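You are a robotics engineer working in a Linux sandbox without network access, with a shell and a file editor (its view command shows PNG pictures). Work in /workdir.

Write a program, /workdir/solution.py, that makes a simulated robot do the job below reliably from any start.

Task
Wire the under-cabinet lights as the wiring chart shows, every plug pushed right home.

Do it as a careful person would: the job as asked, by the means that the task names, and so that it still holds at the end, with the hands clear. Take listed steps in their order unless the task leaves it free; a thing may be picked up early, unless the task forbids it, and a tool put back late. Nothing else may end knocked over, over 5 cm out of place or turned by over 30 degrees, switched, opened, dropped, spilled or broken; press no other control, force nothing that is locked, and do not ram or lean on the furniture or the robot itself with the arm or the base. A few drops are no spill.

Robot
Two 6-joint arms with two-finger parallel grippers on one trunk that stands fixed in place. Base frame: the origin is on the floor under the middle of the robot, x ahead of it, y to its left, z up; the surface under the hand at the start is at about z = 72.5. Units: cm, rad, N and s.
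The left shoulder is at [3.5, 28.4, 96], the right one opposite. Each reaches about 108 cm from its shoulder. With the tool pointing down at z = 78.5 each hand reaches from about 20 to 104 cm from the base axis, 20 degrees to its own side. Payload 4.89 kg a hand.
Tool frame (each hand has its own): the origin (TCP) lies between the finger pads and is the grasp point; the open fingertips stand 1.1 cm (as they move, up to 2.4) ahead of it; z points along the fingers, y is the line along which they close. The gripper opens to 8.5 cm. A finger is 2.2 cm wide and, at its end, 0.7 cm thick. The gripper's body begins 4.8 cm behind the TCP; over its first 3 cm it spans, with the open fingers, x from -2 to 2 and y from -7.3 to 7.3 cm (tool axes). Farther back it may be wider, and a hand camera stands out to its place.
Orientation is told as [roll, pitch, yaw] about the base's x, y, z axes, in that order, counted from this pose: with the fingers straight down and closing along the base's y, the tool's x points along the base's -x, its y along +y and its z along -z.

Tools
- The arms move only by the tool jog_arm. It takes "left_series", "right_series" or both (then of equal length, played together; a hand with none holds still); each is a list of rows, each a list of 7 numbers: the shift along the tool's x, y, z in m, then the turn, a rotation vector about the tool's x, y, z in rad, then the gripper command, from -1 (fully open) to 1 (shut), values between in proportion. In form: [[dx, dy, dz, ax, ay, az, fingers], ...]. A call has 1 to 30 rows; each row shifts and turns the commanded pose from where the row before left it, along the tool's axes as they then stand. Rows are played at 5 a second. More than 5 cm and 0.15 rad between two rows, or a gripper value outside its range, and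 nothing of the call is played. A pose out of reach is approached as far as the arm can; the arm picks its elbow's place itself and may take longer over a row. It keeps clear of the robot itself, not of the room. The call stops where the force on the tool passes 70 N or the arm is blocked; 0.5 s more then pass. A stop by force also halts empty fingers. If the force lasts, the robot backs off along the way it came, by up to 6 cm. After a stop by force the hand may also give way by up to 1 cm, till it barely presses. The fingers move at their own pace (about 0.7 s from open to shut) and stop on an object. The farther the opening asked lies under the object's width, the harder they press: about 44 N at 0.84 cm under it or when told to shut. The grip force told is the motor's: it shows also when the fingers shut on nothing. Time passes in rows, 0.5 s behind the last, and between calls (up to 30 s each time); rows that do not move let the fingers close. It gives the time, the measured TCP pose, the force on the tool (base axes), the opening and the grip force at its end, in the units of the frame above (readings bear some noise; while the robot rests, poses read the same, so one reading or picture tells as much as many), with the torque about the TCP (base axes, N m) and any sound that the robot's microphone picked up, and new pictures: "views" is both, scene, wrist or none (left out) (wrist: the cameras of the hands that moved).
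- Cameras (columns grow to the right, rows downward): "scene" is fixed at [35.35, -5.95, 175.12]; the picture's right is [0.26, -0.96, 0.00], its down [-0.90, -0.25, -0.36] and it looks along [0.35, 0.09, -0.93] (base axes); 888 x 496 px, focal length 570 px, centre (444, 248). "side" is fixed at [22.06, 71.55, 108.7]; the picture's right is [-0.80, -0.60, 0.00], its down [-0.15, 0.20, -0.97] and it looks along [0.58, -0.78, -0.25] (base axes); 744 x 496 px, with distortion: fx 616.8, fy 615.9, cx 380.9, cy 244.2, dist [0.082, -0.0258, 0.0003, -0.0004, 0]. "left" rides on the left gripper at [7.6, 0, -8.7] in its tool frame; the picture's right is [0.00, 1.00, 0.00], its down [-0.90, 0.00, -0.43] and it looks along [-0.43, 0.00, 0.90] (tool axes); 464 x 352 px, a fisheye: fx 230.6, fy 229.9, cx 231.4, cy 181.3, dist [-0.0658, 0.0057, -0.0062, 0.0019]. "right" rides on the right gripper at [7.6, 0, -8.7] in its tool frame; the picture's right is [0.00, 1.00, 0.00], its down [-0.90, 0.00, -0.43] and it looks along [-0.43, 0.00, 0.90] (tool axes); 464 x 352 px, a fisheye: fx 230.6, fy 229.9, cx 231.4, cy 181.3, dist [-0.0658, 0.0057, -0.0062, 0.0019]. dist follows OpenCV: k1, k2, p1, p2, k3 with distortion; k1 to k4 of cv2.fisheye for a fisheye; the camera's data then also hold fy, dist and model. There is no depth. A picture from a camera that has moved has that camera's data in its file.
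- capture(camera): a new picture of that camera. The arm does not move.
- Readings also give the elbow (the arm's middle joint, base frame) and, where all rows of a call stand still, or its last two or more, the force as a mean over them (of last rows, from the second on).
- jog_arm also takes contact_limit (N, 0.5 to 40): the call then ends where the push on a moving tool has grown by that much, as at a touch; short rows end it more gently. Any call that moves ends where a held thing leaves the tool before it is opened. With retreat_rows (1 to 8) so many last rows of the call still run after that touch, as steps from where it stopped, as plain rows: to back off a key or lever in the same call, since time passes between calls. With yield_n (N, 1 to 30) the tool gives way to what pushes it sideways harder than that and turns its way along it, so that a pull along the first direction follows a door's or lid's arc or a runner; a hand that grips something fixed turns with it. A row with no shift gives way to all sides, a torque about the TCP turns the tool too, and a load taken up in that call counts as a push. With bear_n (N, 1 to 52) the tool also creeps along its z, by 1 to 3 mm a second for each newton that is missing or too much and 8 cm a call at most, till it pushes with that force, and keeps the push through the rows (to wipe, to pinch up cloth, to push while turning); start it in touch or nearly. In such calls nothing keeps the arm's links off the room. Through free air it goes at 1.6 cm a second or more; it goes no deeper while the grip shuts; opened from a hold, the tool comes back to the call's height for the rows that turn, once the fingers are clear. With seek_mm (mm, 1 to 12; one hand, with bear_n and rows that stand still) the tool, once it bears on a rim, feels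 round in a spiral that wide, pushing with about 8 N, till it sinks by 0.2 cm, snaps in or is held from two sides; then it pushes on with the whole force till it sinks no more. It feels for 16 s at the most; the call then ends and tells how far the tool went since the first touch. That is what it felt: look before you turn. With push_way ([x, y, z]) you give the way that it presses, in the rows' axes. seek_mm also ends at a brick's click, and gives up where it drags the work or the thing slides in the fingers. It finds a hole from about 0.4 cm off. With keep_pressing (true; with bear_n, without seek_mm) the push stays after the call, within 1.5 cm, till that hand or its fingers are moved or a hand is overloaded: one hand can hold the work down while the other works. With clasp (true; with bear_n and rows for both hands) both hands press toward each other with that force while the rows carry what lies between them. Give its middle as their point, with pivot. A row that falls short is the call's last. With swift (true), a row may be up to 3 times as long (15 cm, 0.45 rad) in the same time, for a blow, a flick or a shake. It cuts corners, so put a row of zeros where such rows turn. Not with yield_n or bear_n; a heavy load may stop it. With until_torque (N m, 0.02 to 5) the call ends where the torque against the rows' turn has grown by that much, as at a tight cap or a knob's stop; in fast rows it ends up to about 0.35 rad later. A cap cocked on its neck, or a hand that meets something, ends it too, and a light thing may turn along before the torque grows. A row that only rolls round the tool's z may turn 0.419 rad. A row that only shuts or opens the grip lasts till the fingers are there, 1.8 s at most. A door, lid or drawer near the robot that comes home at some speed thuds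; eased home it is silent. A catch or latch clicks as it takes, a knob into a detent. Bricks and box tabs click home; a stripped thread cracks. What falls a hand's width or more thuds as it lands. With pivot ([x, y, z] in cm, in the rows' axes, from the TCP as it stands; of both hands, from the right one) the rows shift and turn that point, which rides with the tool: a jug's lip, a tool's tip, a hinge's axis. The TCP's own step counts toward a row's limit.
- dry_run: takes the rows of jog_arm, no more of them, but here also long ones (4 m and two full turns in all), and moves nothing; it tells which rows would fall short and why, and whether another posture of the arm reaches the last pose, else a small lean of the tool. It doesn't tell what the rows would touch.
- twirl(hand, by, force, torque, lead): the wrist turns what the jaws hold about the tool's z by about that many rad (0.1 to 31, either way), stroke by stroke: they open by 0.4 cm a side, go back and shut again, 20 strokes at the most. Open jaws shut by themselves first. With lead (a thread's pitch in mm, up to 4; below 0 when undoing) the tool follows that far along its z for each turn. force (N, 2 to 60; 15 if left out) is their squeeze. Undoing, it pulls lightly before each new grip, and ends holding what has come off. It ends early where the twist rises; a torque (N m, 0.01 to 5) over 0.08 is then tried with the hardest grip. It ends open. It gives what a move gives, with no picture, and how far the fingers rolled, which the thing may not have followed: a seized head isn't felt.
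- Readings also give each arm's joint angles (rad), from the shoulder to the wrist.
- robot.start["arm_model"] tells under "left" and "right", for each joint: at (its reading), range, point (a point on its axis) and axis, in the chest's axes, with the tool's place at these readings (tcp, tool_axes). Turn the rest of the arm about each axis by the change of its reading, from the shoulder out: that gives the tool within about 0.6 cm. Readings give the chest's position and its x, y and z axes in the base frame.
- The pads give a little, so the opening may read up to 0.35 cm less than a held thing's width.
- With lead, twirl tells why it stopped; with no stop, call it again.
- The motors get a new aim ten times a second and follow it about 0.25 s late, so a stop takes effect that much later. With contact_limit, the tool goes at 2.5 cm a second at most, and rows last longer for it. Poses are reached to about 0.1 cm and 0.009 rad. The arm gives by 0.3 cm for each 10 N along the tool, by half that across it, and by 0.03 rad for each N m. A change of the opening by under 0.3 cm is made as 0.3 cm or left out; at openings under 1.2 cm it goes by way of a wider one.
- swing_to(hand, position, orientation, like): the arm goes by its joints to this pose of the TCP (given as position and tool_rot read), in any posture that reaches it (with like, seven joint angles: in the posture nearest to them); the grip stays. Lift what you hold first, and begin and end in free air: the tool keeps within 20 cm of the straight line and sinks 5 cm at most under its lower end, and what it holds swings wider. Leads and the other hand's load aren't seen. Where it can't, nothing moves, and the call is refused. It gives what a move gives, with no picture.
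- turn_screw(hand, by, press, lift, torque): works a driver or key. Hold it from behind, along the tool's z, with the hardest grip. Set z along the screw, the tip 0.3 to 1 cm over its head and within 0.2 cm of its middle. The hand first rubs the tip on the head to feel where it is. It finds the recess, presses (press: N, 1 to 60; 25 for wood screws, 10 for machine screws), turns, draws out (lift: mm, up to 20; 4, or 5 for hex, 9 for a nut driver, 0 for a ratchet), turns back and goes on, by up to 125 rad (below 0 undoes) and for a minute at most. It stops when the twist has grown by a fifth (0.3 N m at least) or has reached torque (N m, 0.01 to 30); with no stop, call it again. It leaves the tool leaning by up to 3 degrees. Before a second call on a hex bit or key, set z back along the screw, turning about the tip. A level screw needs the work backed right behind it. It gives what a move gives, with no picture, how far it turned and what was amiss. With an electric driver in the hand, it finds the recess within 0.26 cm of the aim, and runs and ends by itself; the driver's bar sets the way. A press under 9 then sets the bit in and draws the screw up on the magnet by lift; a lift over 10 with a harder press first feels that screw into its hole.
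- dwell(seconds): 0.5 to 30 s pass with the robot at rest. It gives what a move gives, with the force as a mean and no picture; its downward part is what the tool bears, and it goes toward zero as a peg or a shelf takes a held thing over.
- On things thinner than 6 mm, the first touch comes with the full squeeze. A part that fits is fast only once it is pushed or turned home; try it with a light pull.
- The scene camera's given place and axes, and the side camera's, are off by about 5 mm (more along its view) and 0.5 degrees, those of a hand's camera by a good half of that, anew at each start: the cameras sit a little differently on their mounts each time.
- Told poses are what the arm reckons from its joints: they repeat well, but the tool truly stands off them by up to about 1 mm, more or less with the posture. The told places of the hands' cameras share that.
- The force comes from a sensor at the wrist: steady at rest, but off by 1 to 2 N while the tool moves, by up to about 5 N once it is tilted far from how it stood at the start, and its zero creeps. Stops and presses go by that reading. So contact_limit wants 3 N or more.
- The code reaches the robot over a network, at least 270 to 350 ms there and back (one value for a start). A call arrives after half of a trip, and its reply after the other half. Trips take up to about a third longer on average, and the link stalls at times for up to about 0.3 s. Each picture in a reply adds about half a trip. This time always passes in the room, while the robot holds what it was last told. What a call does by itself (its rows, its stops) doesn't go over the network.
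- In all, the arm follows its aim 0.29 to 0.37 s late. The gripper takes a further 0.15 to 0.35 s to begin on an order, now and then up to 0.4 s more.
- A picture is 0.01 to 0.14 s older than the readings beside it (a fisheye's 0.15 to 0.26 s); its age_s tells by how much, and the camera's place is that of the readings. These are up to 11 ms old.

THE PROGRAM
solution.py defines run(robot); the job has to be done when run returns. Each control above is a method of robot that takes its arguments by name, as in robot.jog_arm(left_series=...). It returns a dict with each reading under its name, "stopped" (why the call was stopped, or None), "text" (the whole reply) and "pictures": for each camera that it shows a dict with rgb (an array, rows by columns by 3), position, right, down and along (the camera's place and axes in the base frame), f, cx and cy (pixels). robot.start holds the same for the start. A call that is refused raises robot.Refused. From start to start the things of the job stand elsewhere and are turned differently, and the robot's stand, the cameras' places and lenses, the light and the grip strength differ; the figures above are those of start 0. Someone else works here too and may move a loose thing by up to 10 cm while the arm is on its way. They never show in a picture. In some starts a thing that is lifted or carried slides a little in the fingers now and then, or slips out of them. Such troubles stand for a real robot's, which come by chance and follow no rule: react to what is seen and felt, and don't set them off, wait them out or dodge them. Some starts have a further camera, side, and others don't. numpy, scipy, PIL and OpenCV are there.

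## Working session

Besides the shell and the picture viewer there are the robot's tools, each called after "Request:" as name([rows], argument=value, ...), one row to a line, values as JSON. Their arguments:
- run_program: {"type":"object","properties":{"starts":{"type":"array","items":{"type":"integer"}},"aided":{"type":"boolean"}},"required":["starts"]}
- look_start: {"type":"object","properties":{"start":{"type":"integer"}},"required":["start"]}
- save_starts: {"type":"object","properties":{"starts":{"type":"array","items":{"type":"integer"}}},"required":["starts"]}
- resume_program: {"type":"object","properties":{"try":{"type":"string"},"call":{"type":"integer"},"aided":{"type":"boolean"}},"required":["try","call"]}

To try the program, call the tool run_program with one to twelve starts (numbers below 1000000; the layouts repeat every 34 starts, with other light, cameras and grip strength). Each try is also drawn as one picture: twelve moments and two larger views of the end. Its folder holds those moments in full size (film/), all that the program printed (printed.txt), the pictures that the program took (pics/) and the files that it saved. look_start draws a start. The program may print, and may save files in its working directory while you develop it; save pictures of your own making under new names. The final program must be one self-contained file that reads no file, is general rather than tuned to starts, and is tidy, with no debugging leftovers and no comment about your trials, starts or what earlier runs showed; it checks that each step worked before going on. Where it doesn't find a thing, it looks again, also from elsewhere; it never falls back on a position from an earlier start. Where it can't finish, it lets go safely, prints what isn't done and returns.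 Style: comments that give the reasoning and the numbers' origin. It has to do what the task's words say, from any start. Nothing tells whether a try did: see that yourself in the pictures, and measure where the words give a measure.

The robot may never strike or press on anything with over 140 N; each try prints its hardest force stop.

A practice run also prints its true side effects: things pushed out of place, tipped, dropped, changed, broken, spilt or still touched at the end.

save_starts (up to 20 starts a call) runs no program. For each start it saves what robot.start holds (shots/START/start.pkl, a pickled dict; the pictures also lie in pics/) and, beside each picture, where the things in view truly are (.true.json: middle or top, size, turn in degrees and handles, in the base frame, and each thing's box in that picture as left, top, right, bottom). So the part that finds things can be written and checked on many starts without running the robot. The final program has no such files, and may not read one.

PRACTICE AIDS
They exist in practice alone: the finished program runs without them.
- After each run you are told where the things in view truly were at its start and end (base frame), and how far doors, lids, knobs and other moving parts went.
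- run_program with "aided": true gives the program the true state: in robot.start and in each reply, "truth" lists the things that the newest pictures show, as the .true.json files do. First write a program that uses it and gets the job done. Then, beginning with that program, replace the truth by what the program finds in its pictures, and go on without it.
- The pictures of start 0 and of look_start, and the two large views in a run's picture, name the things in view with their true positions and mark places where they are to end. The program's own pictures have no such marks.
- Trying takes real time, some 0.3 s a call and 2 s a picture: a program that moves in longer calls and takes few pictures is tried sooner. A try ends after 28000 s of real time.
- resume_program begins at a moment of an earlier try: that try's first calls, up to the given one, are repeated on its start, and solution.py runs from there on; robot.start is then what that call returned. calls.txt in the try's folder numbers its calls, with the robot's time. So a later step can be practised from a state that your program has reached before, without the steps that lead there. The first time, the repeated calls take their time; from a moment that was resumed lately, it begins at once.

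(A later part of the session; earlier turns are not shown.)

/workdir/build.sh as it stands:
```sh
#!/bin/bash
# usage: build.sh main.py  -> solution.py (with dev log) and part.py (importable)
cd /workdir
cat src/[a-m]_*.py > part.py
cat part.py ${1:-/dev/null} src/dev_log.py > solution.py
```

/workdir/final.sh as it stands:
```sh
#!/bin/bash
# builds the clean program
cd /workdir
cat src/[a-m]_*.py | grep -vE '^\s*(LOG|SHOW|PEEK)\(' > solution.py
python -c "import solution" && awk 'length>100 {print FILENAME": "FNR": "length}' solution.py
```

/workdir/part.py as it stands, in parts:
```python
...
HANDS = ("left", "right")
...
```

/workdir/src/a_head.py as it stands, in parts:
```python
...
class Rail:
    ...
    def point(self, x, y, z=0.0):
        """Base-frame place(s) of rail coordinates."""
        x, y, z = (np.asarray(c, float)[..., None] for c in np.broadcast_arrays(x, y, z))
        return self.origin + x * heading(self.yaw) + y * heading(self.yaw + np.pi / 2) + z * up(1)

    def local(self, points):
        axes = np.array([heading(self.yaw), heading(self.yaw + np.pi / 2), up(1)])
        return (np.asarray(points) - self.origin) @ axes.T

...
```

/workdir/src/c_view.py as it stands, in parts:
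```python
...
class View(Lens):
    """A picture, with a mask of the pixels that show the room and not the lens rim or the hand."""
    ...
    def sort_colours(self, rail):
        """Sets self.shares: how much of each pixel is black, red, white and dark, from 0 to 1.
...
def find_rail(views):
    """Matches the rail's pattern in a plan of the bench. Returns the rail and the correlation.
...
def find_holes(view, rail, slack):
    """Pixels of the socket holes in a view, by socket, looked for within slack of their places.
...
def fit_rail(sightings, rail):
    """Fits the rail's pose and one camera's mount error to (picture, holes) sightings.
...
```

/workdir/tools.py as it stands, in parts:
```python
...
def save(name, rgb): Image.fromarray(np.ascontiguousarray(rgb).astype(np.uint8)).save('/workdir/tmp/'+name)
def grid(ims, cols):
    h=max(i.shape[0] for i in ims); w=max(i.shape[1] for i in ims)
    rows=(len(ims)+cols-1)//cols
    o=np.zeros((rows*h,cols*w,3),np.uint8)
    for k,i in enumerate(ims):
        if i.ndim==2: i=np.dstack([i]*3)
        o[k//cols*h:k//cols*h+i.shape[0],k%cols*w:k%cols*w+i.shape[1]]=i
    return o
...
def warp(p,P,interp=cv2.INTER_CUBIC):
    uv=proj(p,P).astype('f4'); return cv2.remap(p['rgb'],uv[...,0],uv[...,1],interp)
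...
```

Request:
run_program(starts=[71400,104619,137840,171059,204279,237500,270721,303951,337170,370390,403609,436830], aided=false)

```text
start 71400: the program ran to its end; ended at 684 s after 276 calls; force stops 0; side effects: none; picture: runs/023_start71400/film.png
truly, at the start (base frame, cm): black lead middle [68.1, 26.6, 72.8]; black plug middle [77.4, 26.0, 73.1], turned -113.0 degrees; black plug middle [75.1, 20.5, 73.1], turned -113.0 degrees; red lead middle [65.0, 14.2, 72.7]; red plug middle [74.6, 14.6, 73.1], turned -106.0 degrees; red plug middle [72.9, 8.8, 73.1], turned -106.0 degrees; white lead middle [66.5, -10.9, 72.7]; white plug middle [76.9, -5.2, 73.1], turned -86.0 degrees; white plug middle [77.6, -15.2, 73.1], turned -86.0 degrees; white lead middle [56.8, -7.0, 72.7]; white plug middle [65.6, 0.3, 73.1], turned -75.0 degrees; white plug middle [68.8, -9.0, 73.1], turned -79.0 degrees; white lead middle [54.4, -18.1, 72.6]; white plug middle [65.9, -15.1, 73.2], turned -99.0 degrees; white plug middle [64.0, -25.0, 73.1], turned -101.0 degrees
truly, at the end (base frame, cm): black lead middle [73.1, 20.3, 74.2]; black plug middle [81.7, 24.1, 75.7], turned -90.0 degrees; black plug middle [81.7, 16.5, 75.7], turned -90.0 degrees; red lead middle [72.8, 8.9, 74.2]; red plug middle [81.7, 12.5, 75.7], turned -90.0 degrees; red plug middle [81.7, 5.3, 75.7], turned -90.0 degrees; white lead middle [72.5, -14.3, 73.9]; white plug middle [81.7, -2.6, 75.7], turned -89.0 degrees; white plug middle [81.7, -26.0, 75.7], turned -90.0 degrees; white lead middle [71.6, -7.8, 73.9]; white plug middle [81.7, 1.1, 75.7], turned -90.0 degrees; white plug middle [81.7, -16.5, 75.7], turned -90.0 degrees; white lead middle [74.2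, -20.8, 74.6]; white plug middle [81.7, -6.1, 75.7], turned -90.0 degrees; white plug middle [81.7, -35.5, 75.7], turned -90.0 degrees; wiring chart middle [112.2, -12.6, 85.8], turned -95.0 degrees
All five leads are plugged in as the chart shows.

start 104619: the program ran to its end; ended at 623 s after 252 calls; force stops 0; side effects: none; picture: runs/023_start104619/film.png
truly, at the start (base frame, cm): black lead middle [70.2, 32.1, 72.8]; black plug middle [79.1, 34.9, 73.1], turned -91.0 degrees; black plug middle [79.0, 28.9, 73.1], turned -91.0 degrees; red lead middle [66.8, 17.4, 72.7]; red plug middle [75.8, 21.0, 73.1], turned -87.0 degrees; red plug middle [76.1, 15.0, 73.1], turned -87.0 degrees; white lead middle [64.9, 8.3, 72.7]; white plug middle [76.5, 10.7, 73.1], turned -103.0 degrees; white plug middle [74.2, 1.0, 73.1], turned -103.0 degrees; white lead middle [56.9, -2.5, 72.7]; white plug middle [67.2, 3.6, 73.2], turned -83.0 degrees; white plug middle [68.0, -6.6, 73.1], turned -87.0 degrees; white lead middle [63.2, -12.7, 72.7]; white plug middle [74.9, -10.7, 73.1], turned -105.0 degrees; white plug middle [72.3, -20.4, 73.1], turned -105.0 degrees
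truly, at the end (base frame, cm): black lead middle [73.1, 25.3, 74.2]; black plug middle [81.7, 29.1, 75.7], turned -90.0 degrees; black plug middle [81.7, 21.5, 75.7], turned -90.0 degrees; red lead middle [73.2, 11.7, 74.4]; red plug middle [81.7, 17.5, 75.7], turned -90.0 degrees; red plug middle [81.7, 10.3, 75.7], turned -90.0 degrees; white lead middle [72.1, -0.7, 74.0]; white plug middle [81.7, 6.1, 75.7], turned -90.0 degrees; white plug middle [81.7, -11.5, 75.7], turned -91.0 degrees; white lead middle [72.5, -9.7, 74.0]; white plug middle [81.6, 2.5, 75.7], turned -90.0 degrees; white plug middle [81.7, -21.0, 75.7], turned -90.0 degrees; white lead middle [74.3, -15.8, 73.9]; white plug middle [81.7, -1.1, 75.7], turned -90.0 degrees; white plug middle [81.7, -30.5, 75.7], turned -90.0 degrees; wiring chart middle [112.1, 11.5, 85.8], turned -89.0 degrees
All five leads are plugged in as the chart shows.

start 137840: the program ran to its end; ended at 3404 s after 1345 calls; force stops 0; side effects: none; picture: runs/023_start137840/film.png
truly, at the start (base frame, cm): black lead middle [70.0, 24.6, 72.8]; black plug middle [77.7, 30.2, 73.1], turned -72.0 degrees; black plug middle [79.0, 25.0, 73.2], turned -67.0 degrees; red lead middle [74.1, 22.7, 72.9]; red plug middle [83.3, 19.7, 73.1], turned -127.0 degrees; red plug middle [79.7, 14.9, 73.1], turned -125.0 degrees; white lead middle [68.3, -9.6, 72.8]; white plug middle [79.6, -6.0, 73.1], turned -98.0 degrees; white plug middle [78.3, -15.9, 73.1], turned -99.0 degrees; white lead middle [72.9, -14.2, 72.7]; white plug middle [84.0, -10.0, 73.1], turned -94.0 degrees; white plug middle [83.2, -20.0, 73.1], turned -94.0 degrees; white lead middle [70.9, -36.6, 72.7]; white plug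 middle [81.1, -30.6, 73.1], turned -84.0 degrees; white plug middle [82.1, -40.5, 73.1], turned -84.0 degrees
truly, at the end (base frame, cm): black lead middle [76.9, 18.3, 74.1]; black plug middle [86.7, 24.0, 75.7], turned -89.0 degrees; black plug middle [79.5, 17.9, 73.6], turned -63.0 degrees; red lead middle [77.7, 9.3, 74.3]; red plug middle [86.7, 12.5, 75.7], turned -90.0 degrees; red plug middle [86.6, 5.3, 75.7], turned -91.0 degrees; white lead middle [76.6, -7.9, 73.9]; white plug middle [86.7, 1.1, 75.7], turned -90.0 degrees; white plug middle [86.7, -16.5, 75.7], turned -90.0 degrees; white lead middle [78.2, -15.9, 74.1]; white plug middle [86.7, -2.5, 75.7], turned -90.0 degrees; white plug middle [86.7, -26.0, 75.7], turned -90.0 degrees; white lead middle [79.2, -20.3, 74.6]; white plug middle [86.7, -6.2, 75.7], turned -89.0 degrees; white plug middle [86.7, -35.5, 75.7], turned -91.0 degrees; wiring chart middle [115.4, -3.4, 85.8], turned -97.0 degrees
Stopped: too many tries. Not done: black lead from DRIVER OUT to DIMMER IN.

start 171059: the program ran to its end; ended at 717 s after 294 calls; force stops 0; side effects: none; picture: runs/023_start171059/film.png
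truly, at the start (base frame, cm): black lead middle [60.5, 6.2, 72.7]; black plug middle [68.5, 11.0, 73.1], turned -78.0 degrees; black plug middle [69.8, 5.2, 73.1], turned -78.0 degrees; red lead middle [71.5, 11.5, 73.0]; red plug middle [80.7, 9.1, 73.1], turned -124.0 degrees; red plug middle [77.4, 4.1, 73.1], turned -124.0 degrees; white lead middle [70.5, -10.3, 72.7]; white plug middle [78.6, -1.7, 73.1], turned -68.0 degrees; white plug middle [82.3, -10.9, 73.1], turned -68.0 degrees; white lead middle [71.8, -21.6, 72.9]; white plug middle [83.7, -20.1, 73.1], turned -110.0 degrees; white plug middle [80.2, -29.4, 73.1], turned -110.0 degrees; white lead middle [60.7, -32.9, 72.7]; white plug middle [69.4, -24.9, 73.1], turned -72.0 degrees; white plug middle [72.4, -34.3, 73.1], turned -72.0 degrees
truly, at the end (base frame, cm): black lead middle [78.0, 10.2, 74.1]; black plug middle [86.7, 14.1, 75.7], turned -90.0 degrees; black plug middle [86.7, 6.5, 75.7], turned -90.0 degrees; red lead middle [77.9, -1.3, 74.3]; red plug middle [86.7, 2.5, 75.7], turned -90.0 degrees; red plug middle [86.7, -4.7, 75.7], turned -90.0 degrees; white lead middle [76.6, -17.6, 74.0]; white plug middle [86.7, -8.9, 75.7], turned -90.0 degrees; white plug middle [86.7, -26.5, 75.7], turned -90.0 degrees; white lead middle [78.3, -26.1, 74.1]; white plug middle [86.7, -12.5, 75.7], turned -89.0 degrees; white plug middle [86.7, -36.0, 75.6], turned -89.0 degrees; white lead middle [79.5, -30.2, 74.1]; white plug middle [86.7, -16.1, 75.7], turned -90.0 degrees; white plug middle [86.7, -45.5, 75.7], turned -91.0 degrees; wiring chart middle [114.4, -25.2, 85.8], turned -88.0 degrees
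All five leads are plugged in as the chart shows.

start 204279: the program ran to its end; ended at 603 s after 249 calls; force stops 0; side effects: none; picture: runs/023_start204279/film.png
truly, at the start (base frame, cm): black lead middle [61.8, 21.2, 72.8]; black plug middle [71.0, 23.1, 73.1], turned -97.0 degrees; black plug middle [70.3, 17.2, 73.1], turned -97.0 degrees; red lead middle [62.8, 10.0, 72.7]; red plug middle [72.4, 9.3, 73.1], turned -112.0 degrees; red plug middle [70.2, 3.8, 73.1], turned -112.0 degrees; white lead middle [66.3, -12.6, 72.7]; white plug middle [77.4, -8.3, 73.1], turned -94.0 degrees; white plug middle [76.7, -18.3, 73.1], turned -94.0 degrees; white lead middle [55.4, -11.7, 72.7]; white plug middle [64.6, -4.1, 73.1], turned -75.0 degrees; white plug middle [67.0, -13.7, 73.2], turned -74.0 degrees; white lead middle [63.0, -39.0, 72.7]; white plug middle [69.7, -29.2, 73.1], turned -60.0 degrees; white plug middle [74.8, -37.8, 73.1], turned -60.0 degrees
truly, at the end (base frame, cm): black lead middle [73.1, 15.2, 74.2]; black plug middle [81.7, 19.1, 75.7], turned -90.0 degrees; black plug middle [81.7, 11.5, 75.7], turned -90.0 degrees; red lead middle [72.8, 4.0, 74.2]; red plug middle [81.7, 7.5, 75.7], turned -90.0 degrees; red plug middle [81.7, 0.3, 75.7], turned -90.0 degrees; white lead middle [73.0, -17.7, 74.2]; white plug middle [81.7, -7.5, 75.7], turned -90.0 degrees; white plug middle [81.7, -31.0, 75.7], turned -90.0 degrees; white lead middle [72.2, -14.8, 73.9]; white plug middle [81.7, -3.9, 75.7], turned -90.0 degrees; white plug middle [81.7, -21.5, 75.7], turned -90.0 degrees; white lead middle [74.2, -26.1, 74.2]; white plug middle [81.7, -11.1, 75.7], turned -89.0 degrees; white plug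 middle [81.7, -40.5, 75.7], turned -90.0 degrees; wiring chart middle [107.4, -10.2, 85.8], turned -96.0 degrees
All five leads are plugged in as the chart shows.

start 237500: the program ran to its end; ended at 606 s after 254 calls; force stops 0; side effects: none; picture: runs/023_start237500/film.png
truly, at the start (base frame, cm): black lead middle [62.9, 41.6, 72.8]; black plug middle [72.2, 40.6, 73.1], turned -115.0 degrees; black plug middle [69.7, 35.2, 73.1], turned -115.0 degrees; red lead middle [57.4, 15.4, 72.7]; red plug middle [67.0, 16.3, 73.1], turned -103.0 degrees; red plug middle [65.6, 10.5, 73.1], turned -103.0 degrees; white lead middle [65.6, -3.7, 72.8]; white plug middle [74.8, 3.8, 73.1], turned -75.0 degrees; white plug middle [77.3, -5.9, 73.1], turned -76.0 degrees; white lead middle [65.2, 3.2, 72.7]; white plug middle [74.9, 9.9, 73.1], turned -80.0 degrees; white plug middle [76.6, 0.1, 73.1], turned -80.0 degrees; white lead middle [53.0, -19.1, 72.3]; white plug middle [62.6, -12.2, 73.1], turned -79.0 degrees; white plug middle [64.5, -21.8, 73.1], turned -79.0 degrees
truly, at the end (base frame, cm): black lead middle [73.1, 30.2, 74.2]; black plug middle [81.7, 34.1, 75.7], turned -90.0 degrees; black plug middle [81.7, 26.5, 75.7], turned -90.0 degrees; red lead middle [72.8, 18.9, 74.2]; red plug middle [81.7, 22.5, 75.7], turned -90.0 degrees; red plug middle [81.7, 15.3, 75.7], turned -90.0 degrees; white lead middle [72.5, -4.3, 74.0]; white plug middle [81.7, 7.5, 75.7], turned -90.0 degrees; white plug middle [81.7, -16.0, 75.7], turned -90.0 degrees; white lead middle [71.6, 2.5, 73.9]; white plug middle [81.7, 11.1, 75.7], turned -90.0 degrees; white plug middle [81.7, -6.5, 75.7], turned -90.0 degrees; white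 lead middle [74.2, -10.9, 74.5]; white plug middle [81.7, 3.9, 75.7], turned -90.0 degrees; white plug middle [81.7, -25.5, 75.7], turned -91.0 degrees; wiring chart middle [112.8, 7.2, 85.8], turned -89.0 degrees
All five leads are plugged in as the chart shows.

start 270721: the program ran to its end; ended at 598 s after 250 calls; force stops 0; side effects: none; picture: runs/023_start270721/film.png
truly, at the start (base frame, cm): black lead middle [69.8, 33.5, 73.2]; black plug middle [78.6, 34.4, 73.1], turned 102.0 degrees; black plug middle [72.4, 25.3, 73.1], turned 11.0 degrees; red lead middle [72.9, 21.5, 73.2]; red plug middle [82.4, 21.8, 73.1], turned -104.0 degrees; red plug middle [80.9, 16.2, 73.1], turned -107.0 degrees; white lead middle [71.2, -6.4, 72.7]; white plug middle [79.5, 0.6, 73.1], turned -81.0 degrees; white plug middle [83.8, -8.8, 73.1], turned -79.0 degrees; white lead middle [66.5, -9.1, 72.8]; white plug middle [77.0, -3.3, 73.1], turned -84.0 degrees; white plug middle [77.6, -13.3, 73.1], turned -86.0 degrees; white lead middle [66.1, -30.4, 72.7]; white plug middle [72.2, -20.3, 73.1], turned -56.0 degrees; white plug middle [77.8, -28.5, 73.1], turned -56.0 degrees
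truly, at the end (base frame, cm): black lead middle [78.1, 25.5, 74.7]; black plug middle [86.7, 21.5, 75.7], turned 89.0 degrees; black plug middle [86.7, 29.1, 75.8], turned 89.0 degrees; red lead middle [77.8, 13.8, 74.2]; red plug middle [86.7, 17.5, 75.7], turned -90.0 degrees; red plug middle [86.7, 10.3, 75.7], turned -90.0 degrees; white lead middle [76.6, -2.8, 73.9]; white plug middle [86.7, 6.1, 75.7], turned -90.0 degrees; white plug middle [86.7, -11.5, 75.7], turned -90.0 degrees; white lead middle [77.5, -9.2, 74.1]; white plug middle [86.7, 2.5, 75.7], turned -90.0 degrees; white plug middle [86.7, -21.0, 75.7], turned -90.0 degrees; white lead middle [79.1, -15.8, 74.5]; white plug middle [86.7, -1.1, 75.7], turned -90.0 degrees; white plug middle [86.7, -30.5, 75.7], turned -90.0 degrees; wiring chart middle [114.5, -9.1, 85.8], turned -86.0 degrees
All five leads are plugged in as the chart shows.

start 303951: the program ran to its end; ended at 685 s after 274 calls; force stops 0; side effects: none; picture: runs/023_start303951/film.png
truly, at the start (base frame, cm): black lead middle [71.5, 20.0, 72.8]; black plug middle [79.4, 25.0, 73.1], turned -77.0 degrees; black plug middle [80.8, 19.1, 73.1], turned -77.0 degrees; red lead middle [61.8, 0.4, 72.8]; red plug middle [71.4, 1.3, 73.2], turned -104.0 degrees; red plug middle [70.0, -4.6, 73.2], turned -102.0 degrees; white lead middle [71.2, -1.3, 72.7]; white plug middle [81.2, 5.2, 73.1], turned -82.0 degrees; white plug middle [82.5, -4.7, 73.1], turned -82.0 degrees; white lead middle [66.5, -26.1, 72.8]; white plug middle [73.5, -16.5, 73.1], turned -59.0 degrees; white plug middle [78.4, -25.2, 73.1], turned -64.0 degrees; white lead middle [58.4, -30.9, 72.4]; white plug middle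 [69.6, -27.4, 73.1], turned -97.0 degrees; white plug middle [68.4, -37.1, 73.1], turned -97.0 degrees
truly, at the end (base frame, cm): black lead middle [78.1, 15.2, 74.2]; black plug middle [86.7, 19.1, 75.7], turned -90.0 degrees; black plug middle [86.7, 11.5, 75.7], turned -90.0 degrees; red lead middle [84.0, 7.9, 74.2]; red plug middle [86.7, 7.5, 75.7], turned -90.0 degrees; red plug middle [86.6, 0.3, 75.7], turned -91.0 degrees; white lead middle [76.6, -12.6, 74.0]; white plug middle [86.7, -3.9, 75.7], turned -90.0 degrees; white plug middle [86.7, -21.5, 75.7], turned -90.0 degrees; white lead middle [77.5, -19.3, 74.0]; white plug middle [86.7, -7.5, 75.7], turned -90.0 degrees; white plug middle [86.7, -31.0, 75.7], turned -90.0 degrees; white lead middle [79.3, -25.8, 73.9]; white plug middle [86.7, -11.1, 75.7], turned -90.0 degrees; white plug middle [86.7, -40.5, 75.7], turned -90.0 degrees; wiring chart middle [114.0, -9.0, 85.8], turned -84.0 degrees
All five leads are plugged in as the chart shows.

start 337170: the program ran to its end; ended at 759 s after 298 calls; force stops 0; side effects: none; picture: runs/023_start337170/film.png
truly, at the start (base frame, cm): black lead middle [64.2, 24.9, 72.8]; black plug middle [73.0, 28.1, 73.1], turned -88.0 degrees; black plug middle [73.1, 22.1, 73.1], turned -88.0 degrees; red lead middle [60.4, 7.5, 72.9]; red plug middle [70.1, 8.9, 73.1], turned -103.0 degrees; red plug middle [68.7, 2.9, 73.1], turned -97.0 degrees; white lead middle [65.5, 0.8, 72.7]; white plug middle [76.5, 5.2, 73.1], turned -93.0 degrees; white plug middle [75.9, -4.8, 73.1], turned -93.0 degrees; white lead middle [63.6, -9.7, 72.7]; white plug middle [75.4, -8.3, 73.1], turned -108.0 degrees; white plug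 middle [72.3, -17.8, 73.1], turned -108.0 degrees; white lead middle [57.0, -35.2, 72.7]; white plug middle [67.6, -29.8, 73.1], turned -88.0 degrees; white plug middle [68.0, -39.7, 73.1], turned -88.0 degrees
truly, at the end (base frame, cm): black lead middle [73.1, 15.2, 74.2]; black plug middle [81.7, 19.1, 75.7], turned -90.0 degrees; black plug middle [81.7, 11.5, 75.7], turned -90.0 degrees; red lead middle [73.0, 3.0, 74.4]; red plug middle [81.7, 7.5, 75.7], turned -90.0 degrees; red plug middle [81.7, 0.3, 75.7], turned -90.0 degrees; white lead middle [75.2, -16.6, 75.2]; white plug middle [81.7, -31.0, 75.7], turned -91.0 degrees; white plug middle [81.7, -7.5, 75.7], turned -90.0 degrees; white lead middle [71.8, -14.0, 74.0]; white plug middle [81.7, -3.9, 75.7], turned -90.0 degrees; white plug middle [81.7, -21.5, 75.7], turned -90.0 degrees; white lead middle [74.1, -25.9, 74.4]; white plug middle [81.7, -11.1, 75.7], turned -90.0 degrees; white plug middle [81.7, -40.5, 75.7], turned -91.0 degrees; wiring chart middle [109.4, -9.8, 85.8], turned -79.0 degrees
All five leads are plugged in as the chart shows.

start 370390: the program ran to its end; ended at 639 s after 274 calls; force stops 0; side effects: none; picture: runs/023_start370390/film.png
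truly, at the start (base frame, cm): black lead middle [56.4, 28.8, 72.7]; black plug middle [62.9, 35.4, 73.1], turned -63.0 degrees; black plug middle [65.6, 30.1, 73.1], turned -63.0 degrees; red lead middle [57.3, 17.2, 72.7]; red plug middle [67.0, 18.0, 73.1], turned -108.0 degrees; red plug middle [65.4, 12.0, 73.1], turned -105.0 degrees; white lead middle [64.4, 21.2, 72.8]; white plug middle [76.2, 21.7, 73.1], turned -111.0 degrees; white plug middle [72.4, 12.4, 73.1], turned -112.0 degrees; white lead middle [64.5, -2.1, 72.7]; white plug middle [72.8, 6.4, 73.1], turned -69.0 degrees; white plug middle [76.4, -3.0, 73.1], turned -69.0 degrees; white lead middle [67.0, -19.7, 72.7]; white plug middle [75.9, -11.8, 73.1], turned -73.0 degrees; white plug middle [78.7, -21.4, 73.1], turned -73.0 degrees
truly, at the end (base frame, cm): black lead middle [73.1, 30.3, 74.2]; black plug middle [81.7, 34.1, 75.7], turned -90.0 degrees; black plug middle [81.7, 26.5, 75.7], turned -90.0 degrees; red lead middle [75.7, 22.6, 75.1]; red plug middle [81.7, 22.5, 75.7], turned -89.0 degrees; red plug middle [81.7, 15.3, 75.7], turned -91.0 degrees; white lead middle [71.6, 2.0, 74.0]; white plug middle [81.7, 11.0, 75.7], turned -89.0 degrees; white plug middle [81.7, -6.5, 75.7], turned -90.0 degrees; white lead middle [72.5, -4.2, 73.9]; white plug middle [81.7, 7.5, 75.7], turned -90.0 degrees; white plug middle [81.7, -16.0, 75.7], turned -91.0 degrees; white lead middle [74.2, -10.9, 74.4]; white plug middle [81.7, 3.9, 75.7], turned -90.0 degrees; white plug middle [81.7, -25.5, 75.7], turned -91.0 degrees; wiring chart middle [113.2, 10.9, 85.8], turned -89.0 degrees
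Trying again: a finger came down on something.
All five leads are plugged in as the chart shows.

start 403609: the program ran to its end; ended at 598 s after 245 calls; force stops 0; side effects: none; picture: runs/023_start403609/film.png
truly, at the start (base frame, cm): black lead middle [62.5, 22.9, 72.7]; black plug middle [71.2, 26.3, 73.1], turned -88.0 degrees; black plug middle [71.5, 20.3, 73.1], turned -88.0 degrees; red lead middle [73.3, 10.7, 72.7]; red plug middle [82.1, 14.7, 73.1], turned -83.0 degrees; red plug middle [82.8, 8.8, 73.1], turned -83.0 degrees; white lead middle [69.6, -13.8, 72.7]; white plug middle [77.7, -5.1, 73.1], turned -72.0 degrees; white plug middle [81.5, -14.4, 73.1], turned -68.0 degrees; white lead middle [64.4, -5.5, 72.8]; white plug middle [76.4, -0.2, 73.1], turned -89.0 degrees; white plug middle [73.7, -12.1, 73.1], turned -94.0 degrees; white lead middle [71.1, -25.9, 72.7]; white plug middle [82.4, -22.3, 73.1], turned -97.0 degrees; white plug middle [81.1, -32.2, 73.1], turned -97.0 degrees
truly, at the end (base frame, cm): black lead middle [78.1, 20.3, 74.2]; black plug middle [86.7, 24.1, 75.7], turned -90.0 degrees; black plug middle [86.7, 16.5, 75.7], turned -90.0 degrees; red lead middle [77.8, 8.8, 74.2]; red plug middle [86.7, 12.5, 75.7], turned -90.0 degrees; red plug middle [86.7, 5.3, 75.7], turned -90.0 degrees; white lead middle [77.5, -14.1, 73.9]; white plug middle [86.7, -2.5, 75.7], turned -90.0 degrees; white plug middle [86.7, -26.0, 75.7], turned -91.0 degrees; white lead middle [76.6, -7.6, 74.0]; white plug middle [86.7, 1.1, 75.7], turned -90.0 degrees; white plug middle [86.7, -16.5, 75.7], turned -90.0 degrees; white lead middle [79.2, -20.9, 74.3]; white plug middle [86.7, -6.2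, 75.7], turned -89.0 degrees; white plug middle [86.7, -35.5, 75.7], turned -90.0 degrees; wiring chart middle [118.1, 3.4, 85.8], turned -89.0 degrees
All five leads are plugged in as the chart shows.

start 436830: the program ran to its end; ended at 608 s after 258 calls; force stops 0; side effects: none; picture: runs/023_start436830/film.png
truly, at the start (base frame, cm): black lead middle [65.1, 31.3, 72.8]; black plug middle [73.3, 35.9, 73.1], turned -79.0 degrees; black plug middle [74.4, 30.0, 73.1], turned -79.0 degrees; red lead middle [57.8, 12.8, 72.9]; red plug middle [65.7, 18.1, 73.1], turned -75.0 degrees; red plug middle [67.4, 12.4, 73.1], turned -76.0 degrees; white lead middle [66.3, 10.8, 72.7]; white plug middle [76.8, 16.3, 73.1], turned -87.0 degrees; white plug middle [77.3, 6.4, 73.1], turned -88.0 degrees; white lead middle [56.2, 2.7, 72.7]; white plug middle [67.9, 4.2, 73.1], turned -103.0 degrees; white plug middle [65.2, -4.9, 73.1], turned -107.0 degrees; white lead middle [57.8, -21.0, 72.7]; white plug middle [64.0, -10.9, 73.1], turned -57.0 degrees; white plug middle [69.5, -19.3, 73.1], turned -57.0 degrees
truly, at the end (base frame, cm): black lead middle [73.1, 25.2, 74.1]; black plug middle [81.7, 29.1, 75.7], turned -91.0 degrees; black plug middle [81.7, 21.5, 75.7], turned -90.0 degrees; red lead middle [72.8, 14.0, 74.2]; red plug middle [81.7, 17.5, 75.7], turned -90.0 degrees; red plug middle [81.7, 10.3, 75.7], turned -90.0 degrees; white lead middle [71.6, -2.6, 74.0]; white plug middle [81.7, 6.1, 75.7], turned -90.0 degrees; white plug middle [81.7, -11.5, 75.7], turned -90.0 degrees; white lead middle [72.5, -9.3, 74.0]; white plug middle [81.7, 2.5, 75.7], turned -90.0 degrees; white plug middle [81.7,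 -21.0, 75.7], turned -90.0 degrees; white lead middle [74.3, -15.8, 74.0]; white plug middle [81.7, -1.1, 75.7], turned -90.0 degrees; white plug middle [81.7, -30.5, 75.7], turned -90.0 degrees; wiring chart middle [109.5, -5.7, 85.8], turned -100.0 degrees
All five leads are plugged in as the chart shows.
```

```bash
cd /workdir && R=runs/023_start137840; ls $R/pics | grep png | head -22 | tr '\n' ' '; ls $R/pics | grep -c png; cat $R/pics/$(ls $R/pics | grep json | sed -n 8p); cat > replay.py <<'E'
"""Rebuilds the surveys of a clean run from its pictures."""
import glob, json, re, sys, numpy as np
from PIL import Image
from part import *
np.set_printoptions(suppress=True, precision=2, linewidth=200)
def load(run):
    out=[]
    for f in sorted(glob.glob(f'runs/{run}/pics/*.png'), key=lambda f:int(re.search(r'/(\d+)_',f[f.rfind('/'):])[1])):
        n,cam=re.search(r'/(\d+)_(\w+)\.png',f).groups()
        if cam in HANDS and int(n)>0: out.append((int(n),cam,f))
    return out
def pic(f):
    p=json.load(open(f[:-3]+'json')); p['rgb']=np.array(Image.open(f).convert('RGB')); return p
E
```

```text
000_left.png 000_right.png 000_scene.png 000_side.png 002_left.png 003_right.png 006_left.png 007_right.png 009_left.png 010_right.png 013_left.png 014_right.png 016_left.png 017_right.png 020_left.png 021_right.png 023_left.png 024_right.png 028_right.png 048_left.png 049_right.png 052_left.png 329
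{"position": [77.36, -28.1, 88.63], "right": [0.0351, 0.9994, -0.001], "down": [0.7336, -0.025, 0.6791], "along": [0.6787, -0.0247, -0.734], "f": 230.6, "cx": 231.4, "cy": 181.3, "fy": 229.9, "dist": [-0.0658, 0.0057, -0.0062, 0.0019], "model": "fisheye", "age_s": 0.214}
```

```bash
cd /workdir && cat >> replay.py <<'E'
def setup(run):
    P=load(run)
    rail,_=find_rail([View(pic(f),np.zeros(6)) for _,_,f in P[:2]])
    fits={}
    for h in HANDS:
        s=[]
        for _,c,f in P[2:10]:
            if c==h: v=View(pic(f),np.zeros(6)); s.append((v.picture,find_holes(v,rail,1.5)))
        fits[h]=fit_rail(s,rail)
    l,r=fits['left'][0],fits['right'][0]
    rail=Rail((l.origin+r.origin)/2,(l.yaw+r.yaw)/2)
    groups=[];last=-99
    for n,c,f in P[10:]:
        if json.load(open(f[:-3]+'json'))['position'][2]<98: last=-99; continue
        if n-last>5: groups.append([])
        groups[-1].append((n,c,f)); last=n
    return rail,fits,groups
def views_of(g,rail,fits): return [View(pic(f),fits[c][1]).sort_colours(rail) for _,c,f in g]
def plan(views,rail,leads,text,box=(-28,3,-6,34),k=10):
    X,Y=np.meshgrid(np.arange(box[1],box[0],-1/k),np.arange(box[3],box[2],-1/k),indexing='ij')
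    g=rail.point(X,Y,1.2);tot=0;W=1e-30
    for v in views:
        c,s=v.warp(g);w=s/np.linalg.norm(g-v.position,axis=2)**16;tot=tot+c*w[...,None];W=W+w
    im=np.ascontiguousarray(np.clip(tot/W[...,None],0,255).astype(np.uint8))
    def px(p):
        q=rail.local(p);return tuple(int(round(c)) for c in((box[3]-q[1])*k,(box[1]-q[0])*k))
    for i,l in enumerate(leads):
        col=[(0,200,255),(0,160,0),(255,0,255),(0,0,255),(255,100,0)][i%5]
        for p in l.cord: cv2.circle(im,px(p),1,col,-1)
        for p in l.plugs: cv2.arrowedLine(im,px(p.point(-1.25)),px(p.point(2.25)),col,1,tipLength=0.25)
    cv2.putText(im,text,(4,im.shape[0]-6),0,0.7,(255,255,0),2)
    return im
E
./build.sh; ./final.sh; python - <<'E'
from replay import *
from tools import save,grid
rail,fits,G=setup('023_start137840')
print(rail,len(G),[len(g) for g in G])
ims=[plan(views_of(G[i],rail,fits),rail,[],str(i)) for i in (0,3,6,8,9,10,11,12,13,14,20,39)]
save('a.png',grid(ims,4))
E
```

```text
Rail(origin=array([87.87,  5.26, 72.48]), yaw=np.float64(0.0003618192090546443)) 40 [4, 4, 4, 4, 4, 4, 4, 4, 4, 4, 4, 8, 8, 8, 8, 8, 8, 8, 8, 8, 8, 8, 8, 8, 8, 8, 8, 8, 8, 8, 8, 8, 8, 8, 8, 8, 8, 8, 8, 8]
```

View /workdir/tmp/a.png

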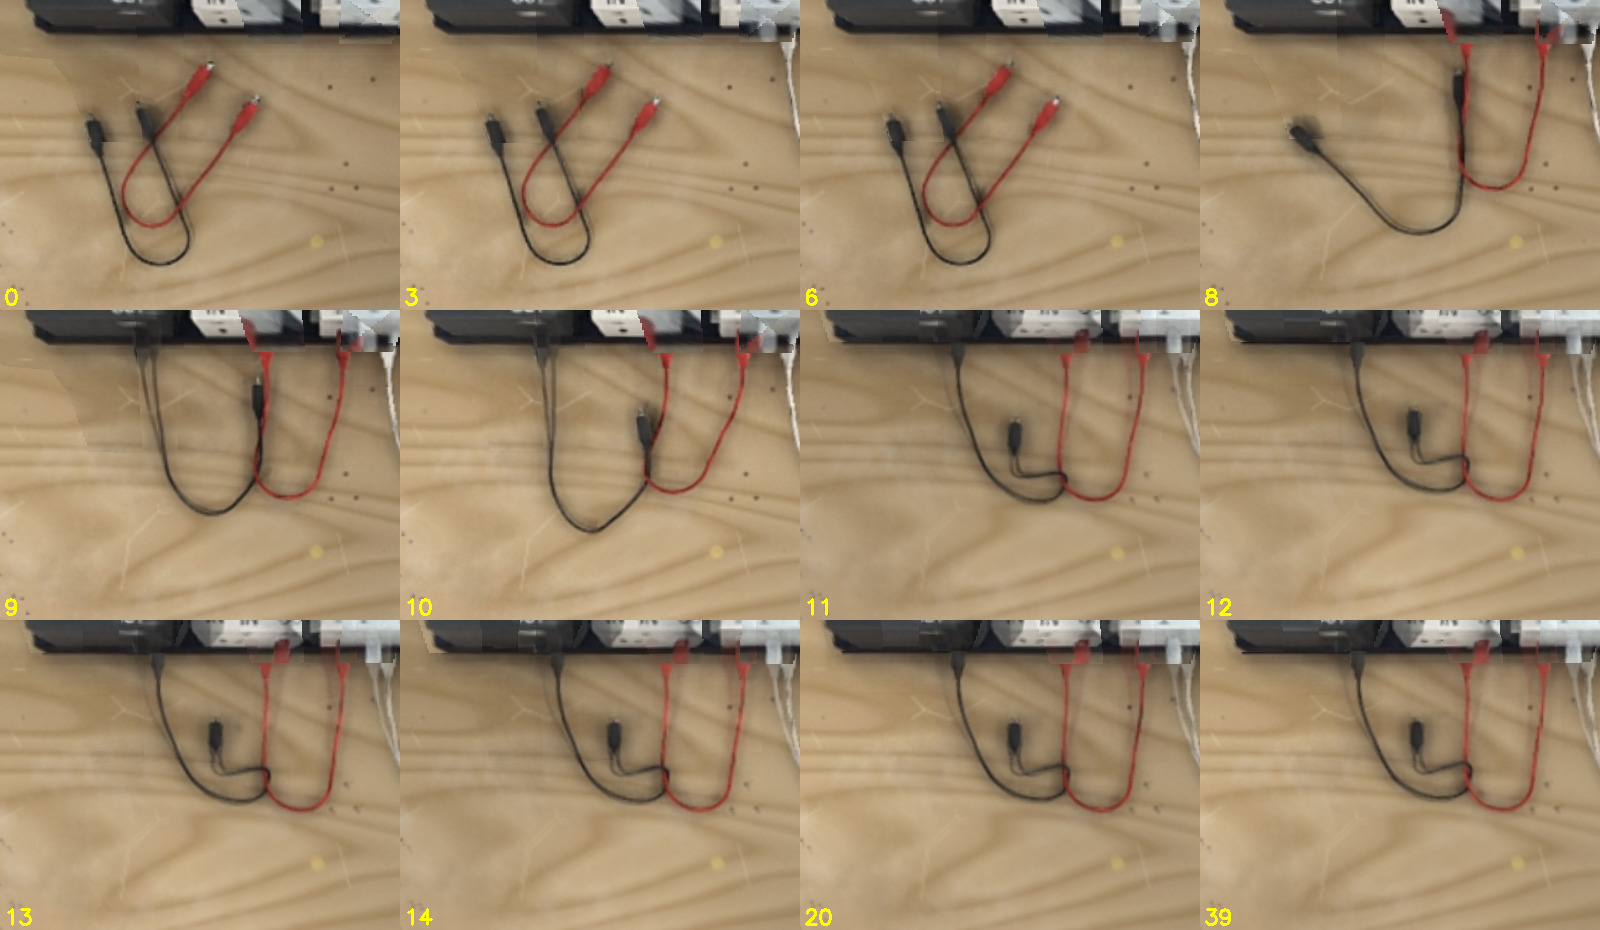

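```bash
cd /workdir && printf '\n\nJob.ROUNDS = 14\n' > src/x_short.py && ./build.sh src/x_short.py
```

```text
(no output)
```

Request:
run_program(starts=[137840], aided=true)

```text
start 137840: the program ran to its end; ended at 657 s after 262 calls; force stops 0; side effects: none; picture: runs/024_start137840/film.png
truly, at the start (base frame, cm): black lead middle [70.0, 24.6, 72.8]; black plug middle [77.7, 30.2, 73.1], turned -72.0 degrees; black plug middle [79.0, 25.0, 73.2], turned -67.0 degrees; red lead middle [74.1, 22.7, 72.9]; red plug middle [83.3, 19.7, 73.1], turned -127.0 degrees; red plug middle [79.7, 14.9, 73.1], turned -125.0 degrees; white lead middle [68.3, -9.6, 72.8]; white plug middle [79.6, -6.0, 73.1], turned -98.0 degrees; white plug middle [78.3, -15.9, 73.1], turned -99.0 degrees; white lead middle [72.9, -14.2, 72.7]; white plug middle [84.0, -10.0, 73.1], turned -94.0 degrees; white plug middle [83.2, -20.0, 73.1], turned -94.0 degrees; white lead middle [70.9, -36.6, 72.7]; white plug middle [81.1, -30.6, 73.1], turned -84.0 degrees; white plug middle [82.1, -40.5, 73.1], turned -84.0 degrees
truly, at the end (base frame, cm): black lead middle [78.4, 18.4, 74.2]; black plug middle [86.7, 24.1, 75.7], turned -90.0 degrees; black plug middle [86.7, 16.4, 75.6], turned -89.0 degrees; red lead middle [77.9, 10.1, 74.3]; red plug middle [86.7, 12.5, 75.7], turned -90.0 degrees; red plug middle [86.7, 5.3, 75.7], turned -90.0 degrees; white lead middle [76.6, -7.8, 73.9]; white plug middle [86.7, 1.1, 75.7], turned -90.0 degrees; white plug middle [86.7, -16.5, 75.7], turned -90.0 degrees; white lead middle [78.2, -15.9, 74.1]; white plug middle [86.7, -2.5, 75.7], turned -90.0 degrees; white plug middle [86.7, -26.0,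 75.7], turned -90.0 degrees; white lead middle [79.2, -20.3, 74.6]; white plug middle [86.7, -6.1, 75.7], turned -90.0 degrees; white plug middle [86.7, -35.5, 75.7], turned -91.0 degrees; wiring chart middle [115.4, -3.4, 85.8], turned -97.0 degrees
All five leads are plugged in as the chart shows.
real 905 s, cpu 91 s, surveys 12
```

```bash
cd /workdir && cp tmp/final_v1.py solution.py; sed -n '/survey 8 /,$p' runs/024_start137840/trace.txt | cut -c1-175
```

```text
  499 c208 survey 8 4 margin 41.1 b5[.92 .93] r8[.95@2+0.1 .94@3-0.0] w5[.95@7+0.0 .94@4+0.0] w4[.93@9-0.0 .95@6+0.0] w6[.96@8+0.0 .94@5+0.1]
  499 c209 MOVE black [81.7 15.8 73.2] 0.57 -> 1 left Grasp(entry=0, aside=0.0, exit=0, cost=(0.0)) sure 41 cost 2.8
  511 c212 close [81.79 15.87 73.15] 0.58 moved [ 0.06  0.09 -0.09] match 0.97 err(0.11 0.01 -0.25 a0 tilt 80)
  519 c215 touch 74.85
  522 c217 grip 1.22 [81.5  15.59 74.96 -0.   -0.01  0.57] [-0.2 -0.4  0.2] 42.0 err(0.07 0.10 -0.15 a3 tilt 79)
  536 c222 poke (0.0, 0.0) short 0.38 off [ 0.05  0.19 -0.   -0.    0.  ] [1.1 1.5 2.1] False err(0.42 -0.06 -0.33 a2 tilt 79)
  538 c223 push short -0.05 [-31.9   6.4   7.5] False err(0.22 -0.06 -0.23 a2 tilt 81)
  545 c226 feel [-5.  10.3  2.7]
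  562 c235 survey 9 4 margin 15.2 b6[.88@1-0.2 .90] r8[.95@2+0.1 .95@3-0.0] w5[.96@7+0.0 .95@4-0.0] w4[.95@6+0.0 .95@9-0.0] w7[.96@8-0.0 .95@5+0.0]
  582 c241 press 0.77 [ 0.69  0.02 -0.17  0.    0.03 -0.  ] [-1.  1.  2.] True
  600 c250 survey 10 4 margin 38.5 b5[.91 .81@1-0.1] r7[.95@2+0.1 .96@3-0.1] w5[.94@4+0.1 .96@7+0.1] w4[.95@6+0.0 .94@9+0.0] w7[.97@8-0.0 .96@5+0.0]
  600 c251 MOVE black [76.4 27.3 73.4] 1.06 -> 0 left Grasp(entry=0, aside=0.0, exit=0, cost=(0.0)) sure 39 cost 1.1
  612 c254 close [76.44 27.33 73.15] 1.06 moved [ 0.02  0.03 -0.27] match 0.97 err(-0.00 0.07 0.05 a-0 tilt 90)
  620 c257 touch 74.86
  623 c259 grip 1.25 [76.2  26.99 74.94 -0.01 -0.    1.06] [-0.2  1.5 -0.4] 41.9 err(-0.19 0.02 0.05 a-0 tilt 90)
  640 c264 poke (0.0, 0.0) short -0.09 off [ 0.05  0.   -0.    0.01  0.  ] [-1.2  0.5 -0.9] True err(-0.18 -0.16 0.07 a0 tilt 90)
  656 c273 survey 11 4 margin 48.0 b6[.81@1-0.1 .70@0-0.1] r7[.96@2+0.0 .93@3-0.0] w5[.96@7+0.0 .95@4-0.1] w4[.95@9+0.0 .96@6+0.1] w6[.96@8-0.0 .94@5+0.0]
```

```bash
cd /workdir && cmp solution.py tmp/final_v1.py && echo same && md5sum solution.py && wc -l solution.py && ls && ls tries 2>/dev/null | tail -40
```

```text
same
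2b04033c6f7b42e28f60b93b493c7b24  solution.py
1333 solution.py
ba.py
build.sh
dev.py
devlib.py
ev.py
final.sh
m.py
mkset.py
odd.sh
part.py
pics
replay.py
runs
sets
sheet.py
shots
solution.py
src
src_v1
src_v2
start0
t1.py
t2.py
t3.py
t4.py
t5.py
t6.py
t7.py
t8.py
tmp
tools.py
tri.py
v1.py
v2.py
v3.py
```

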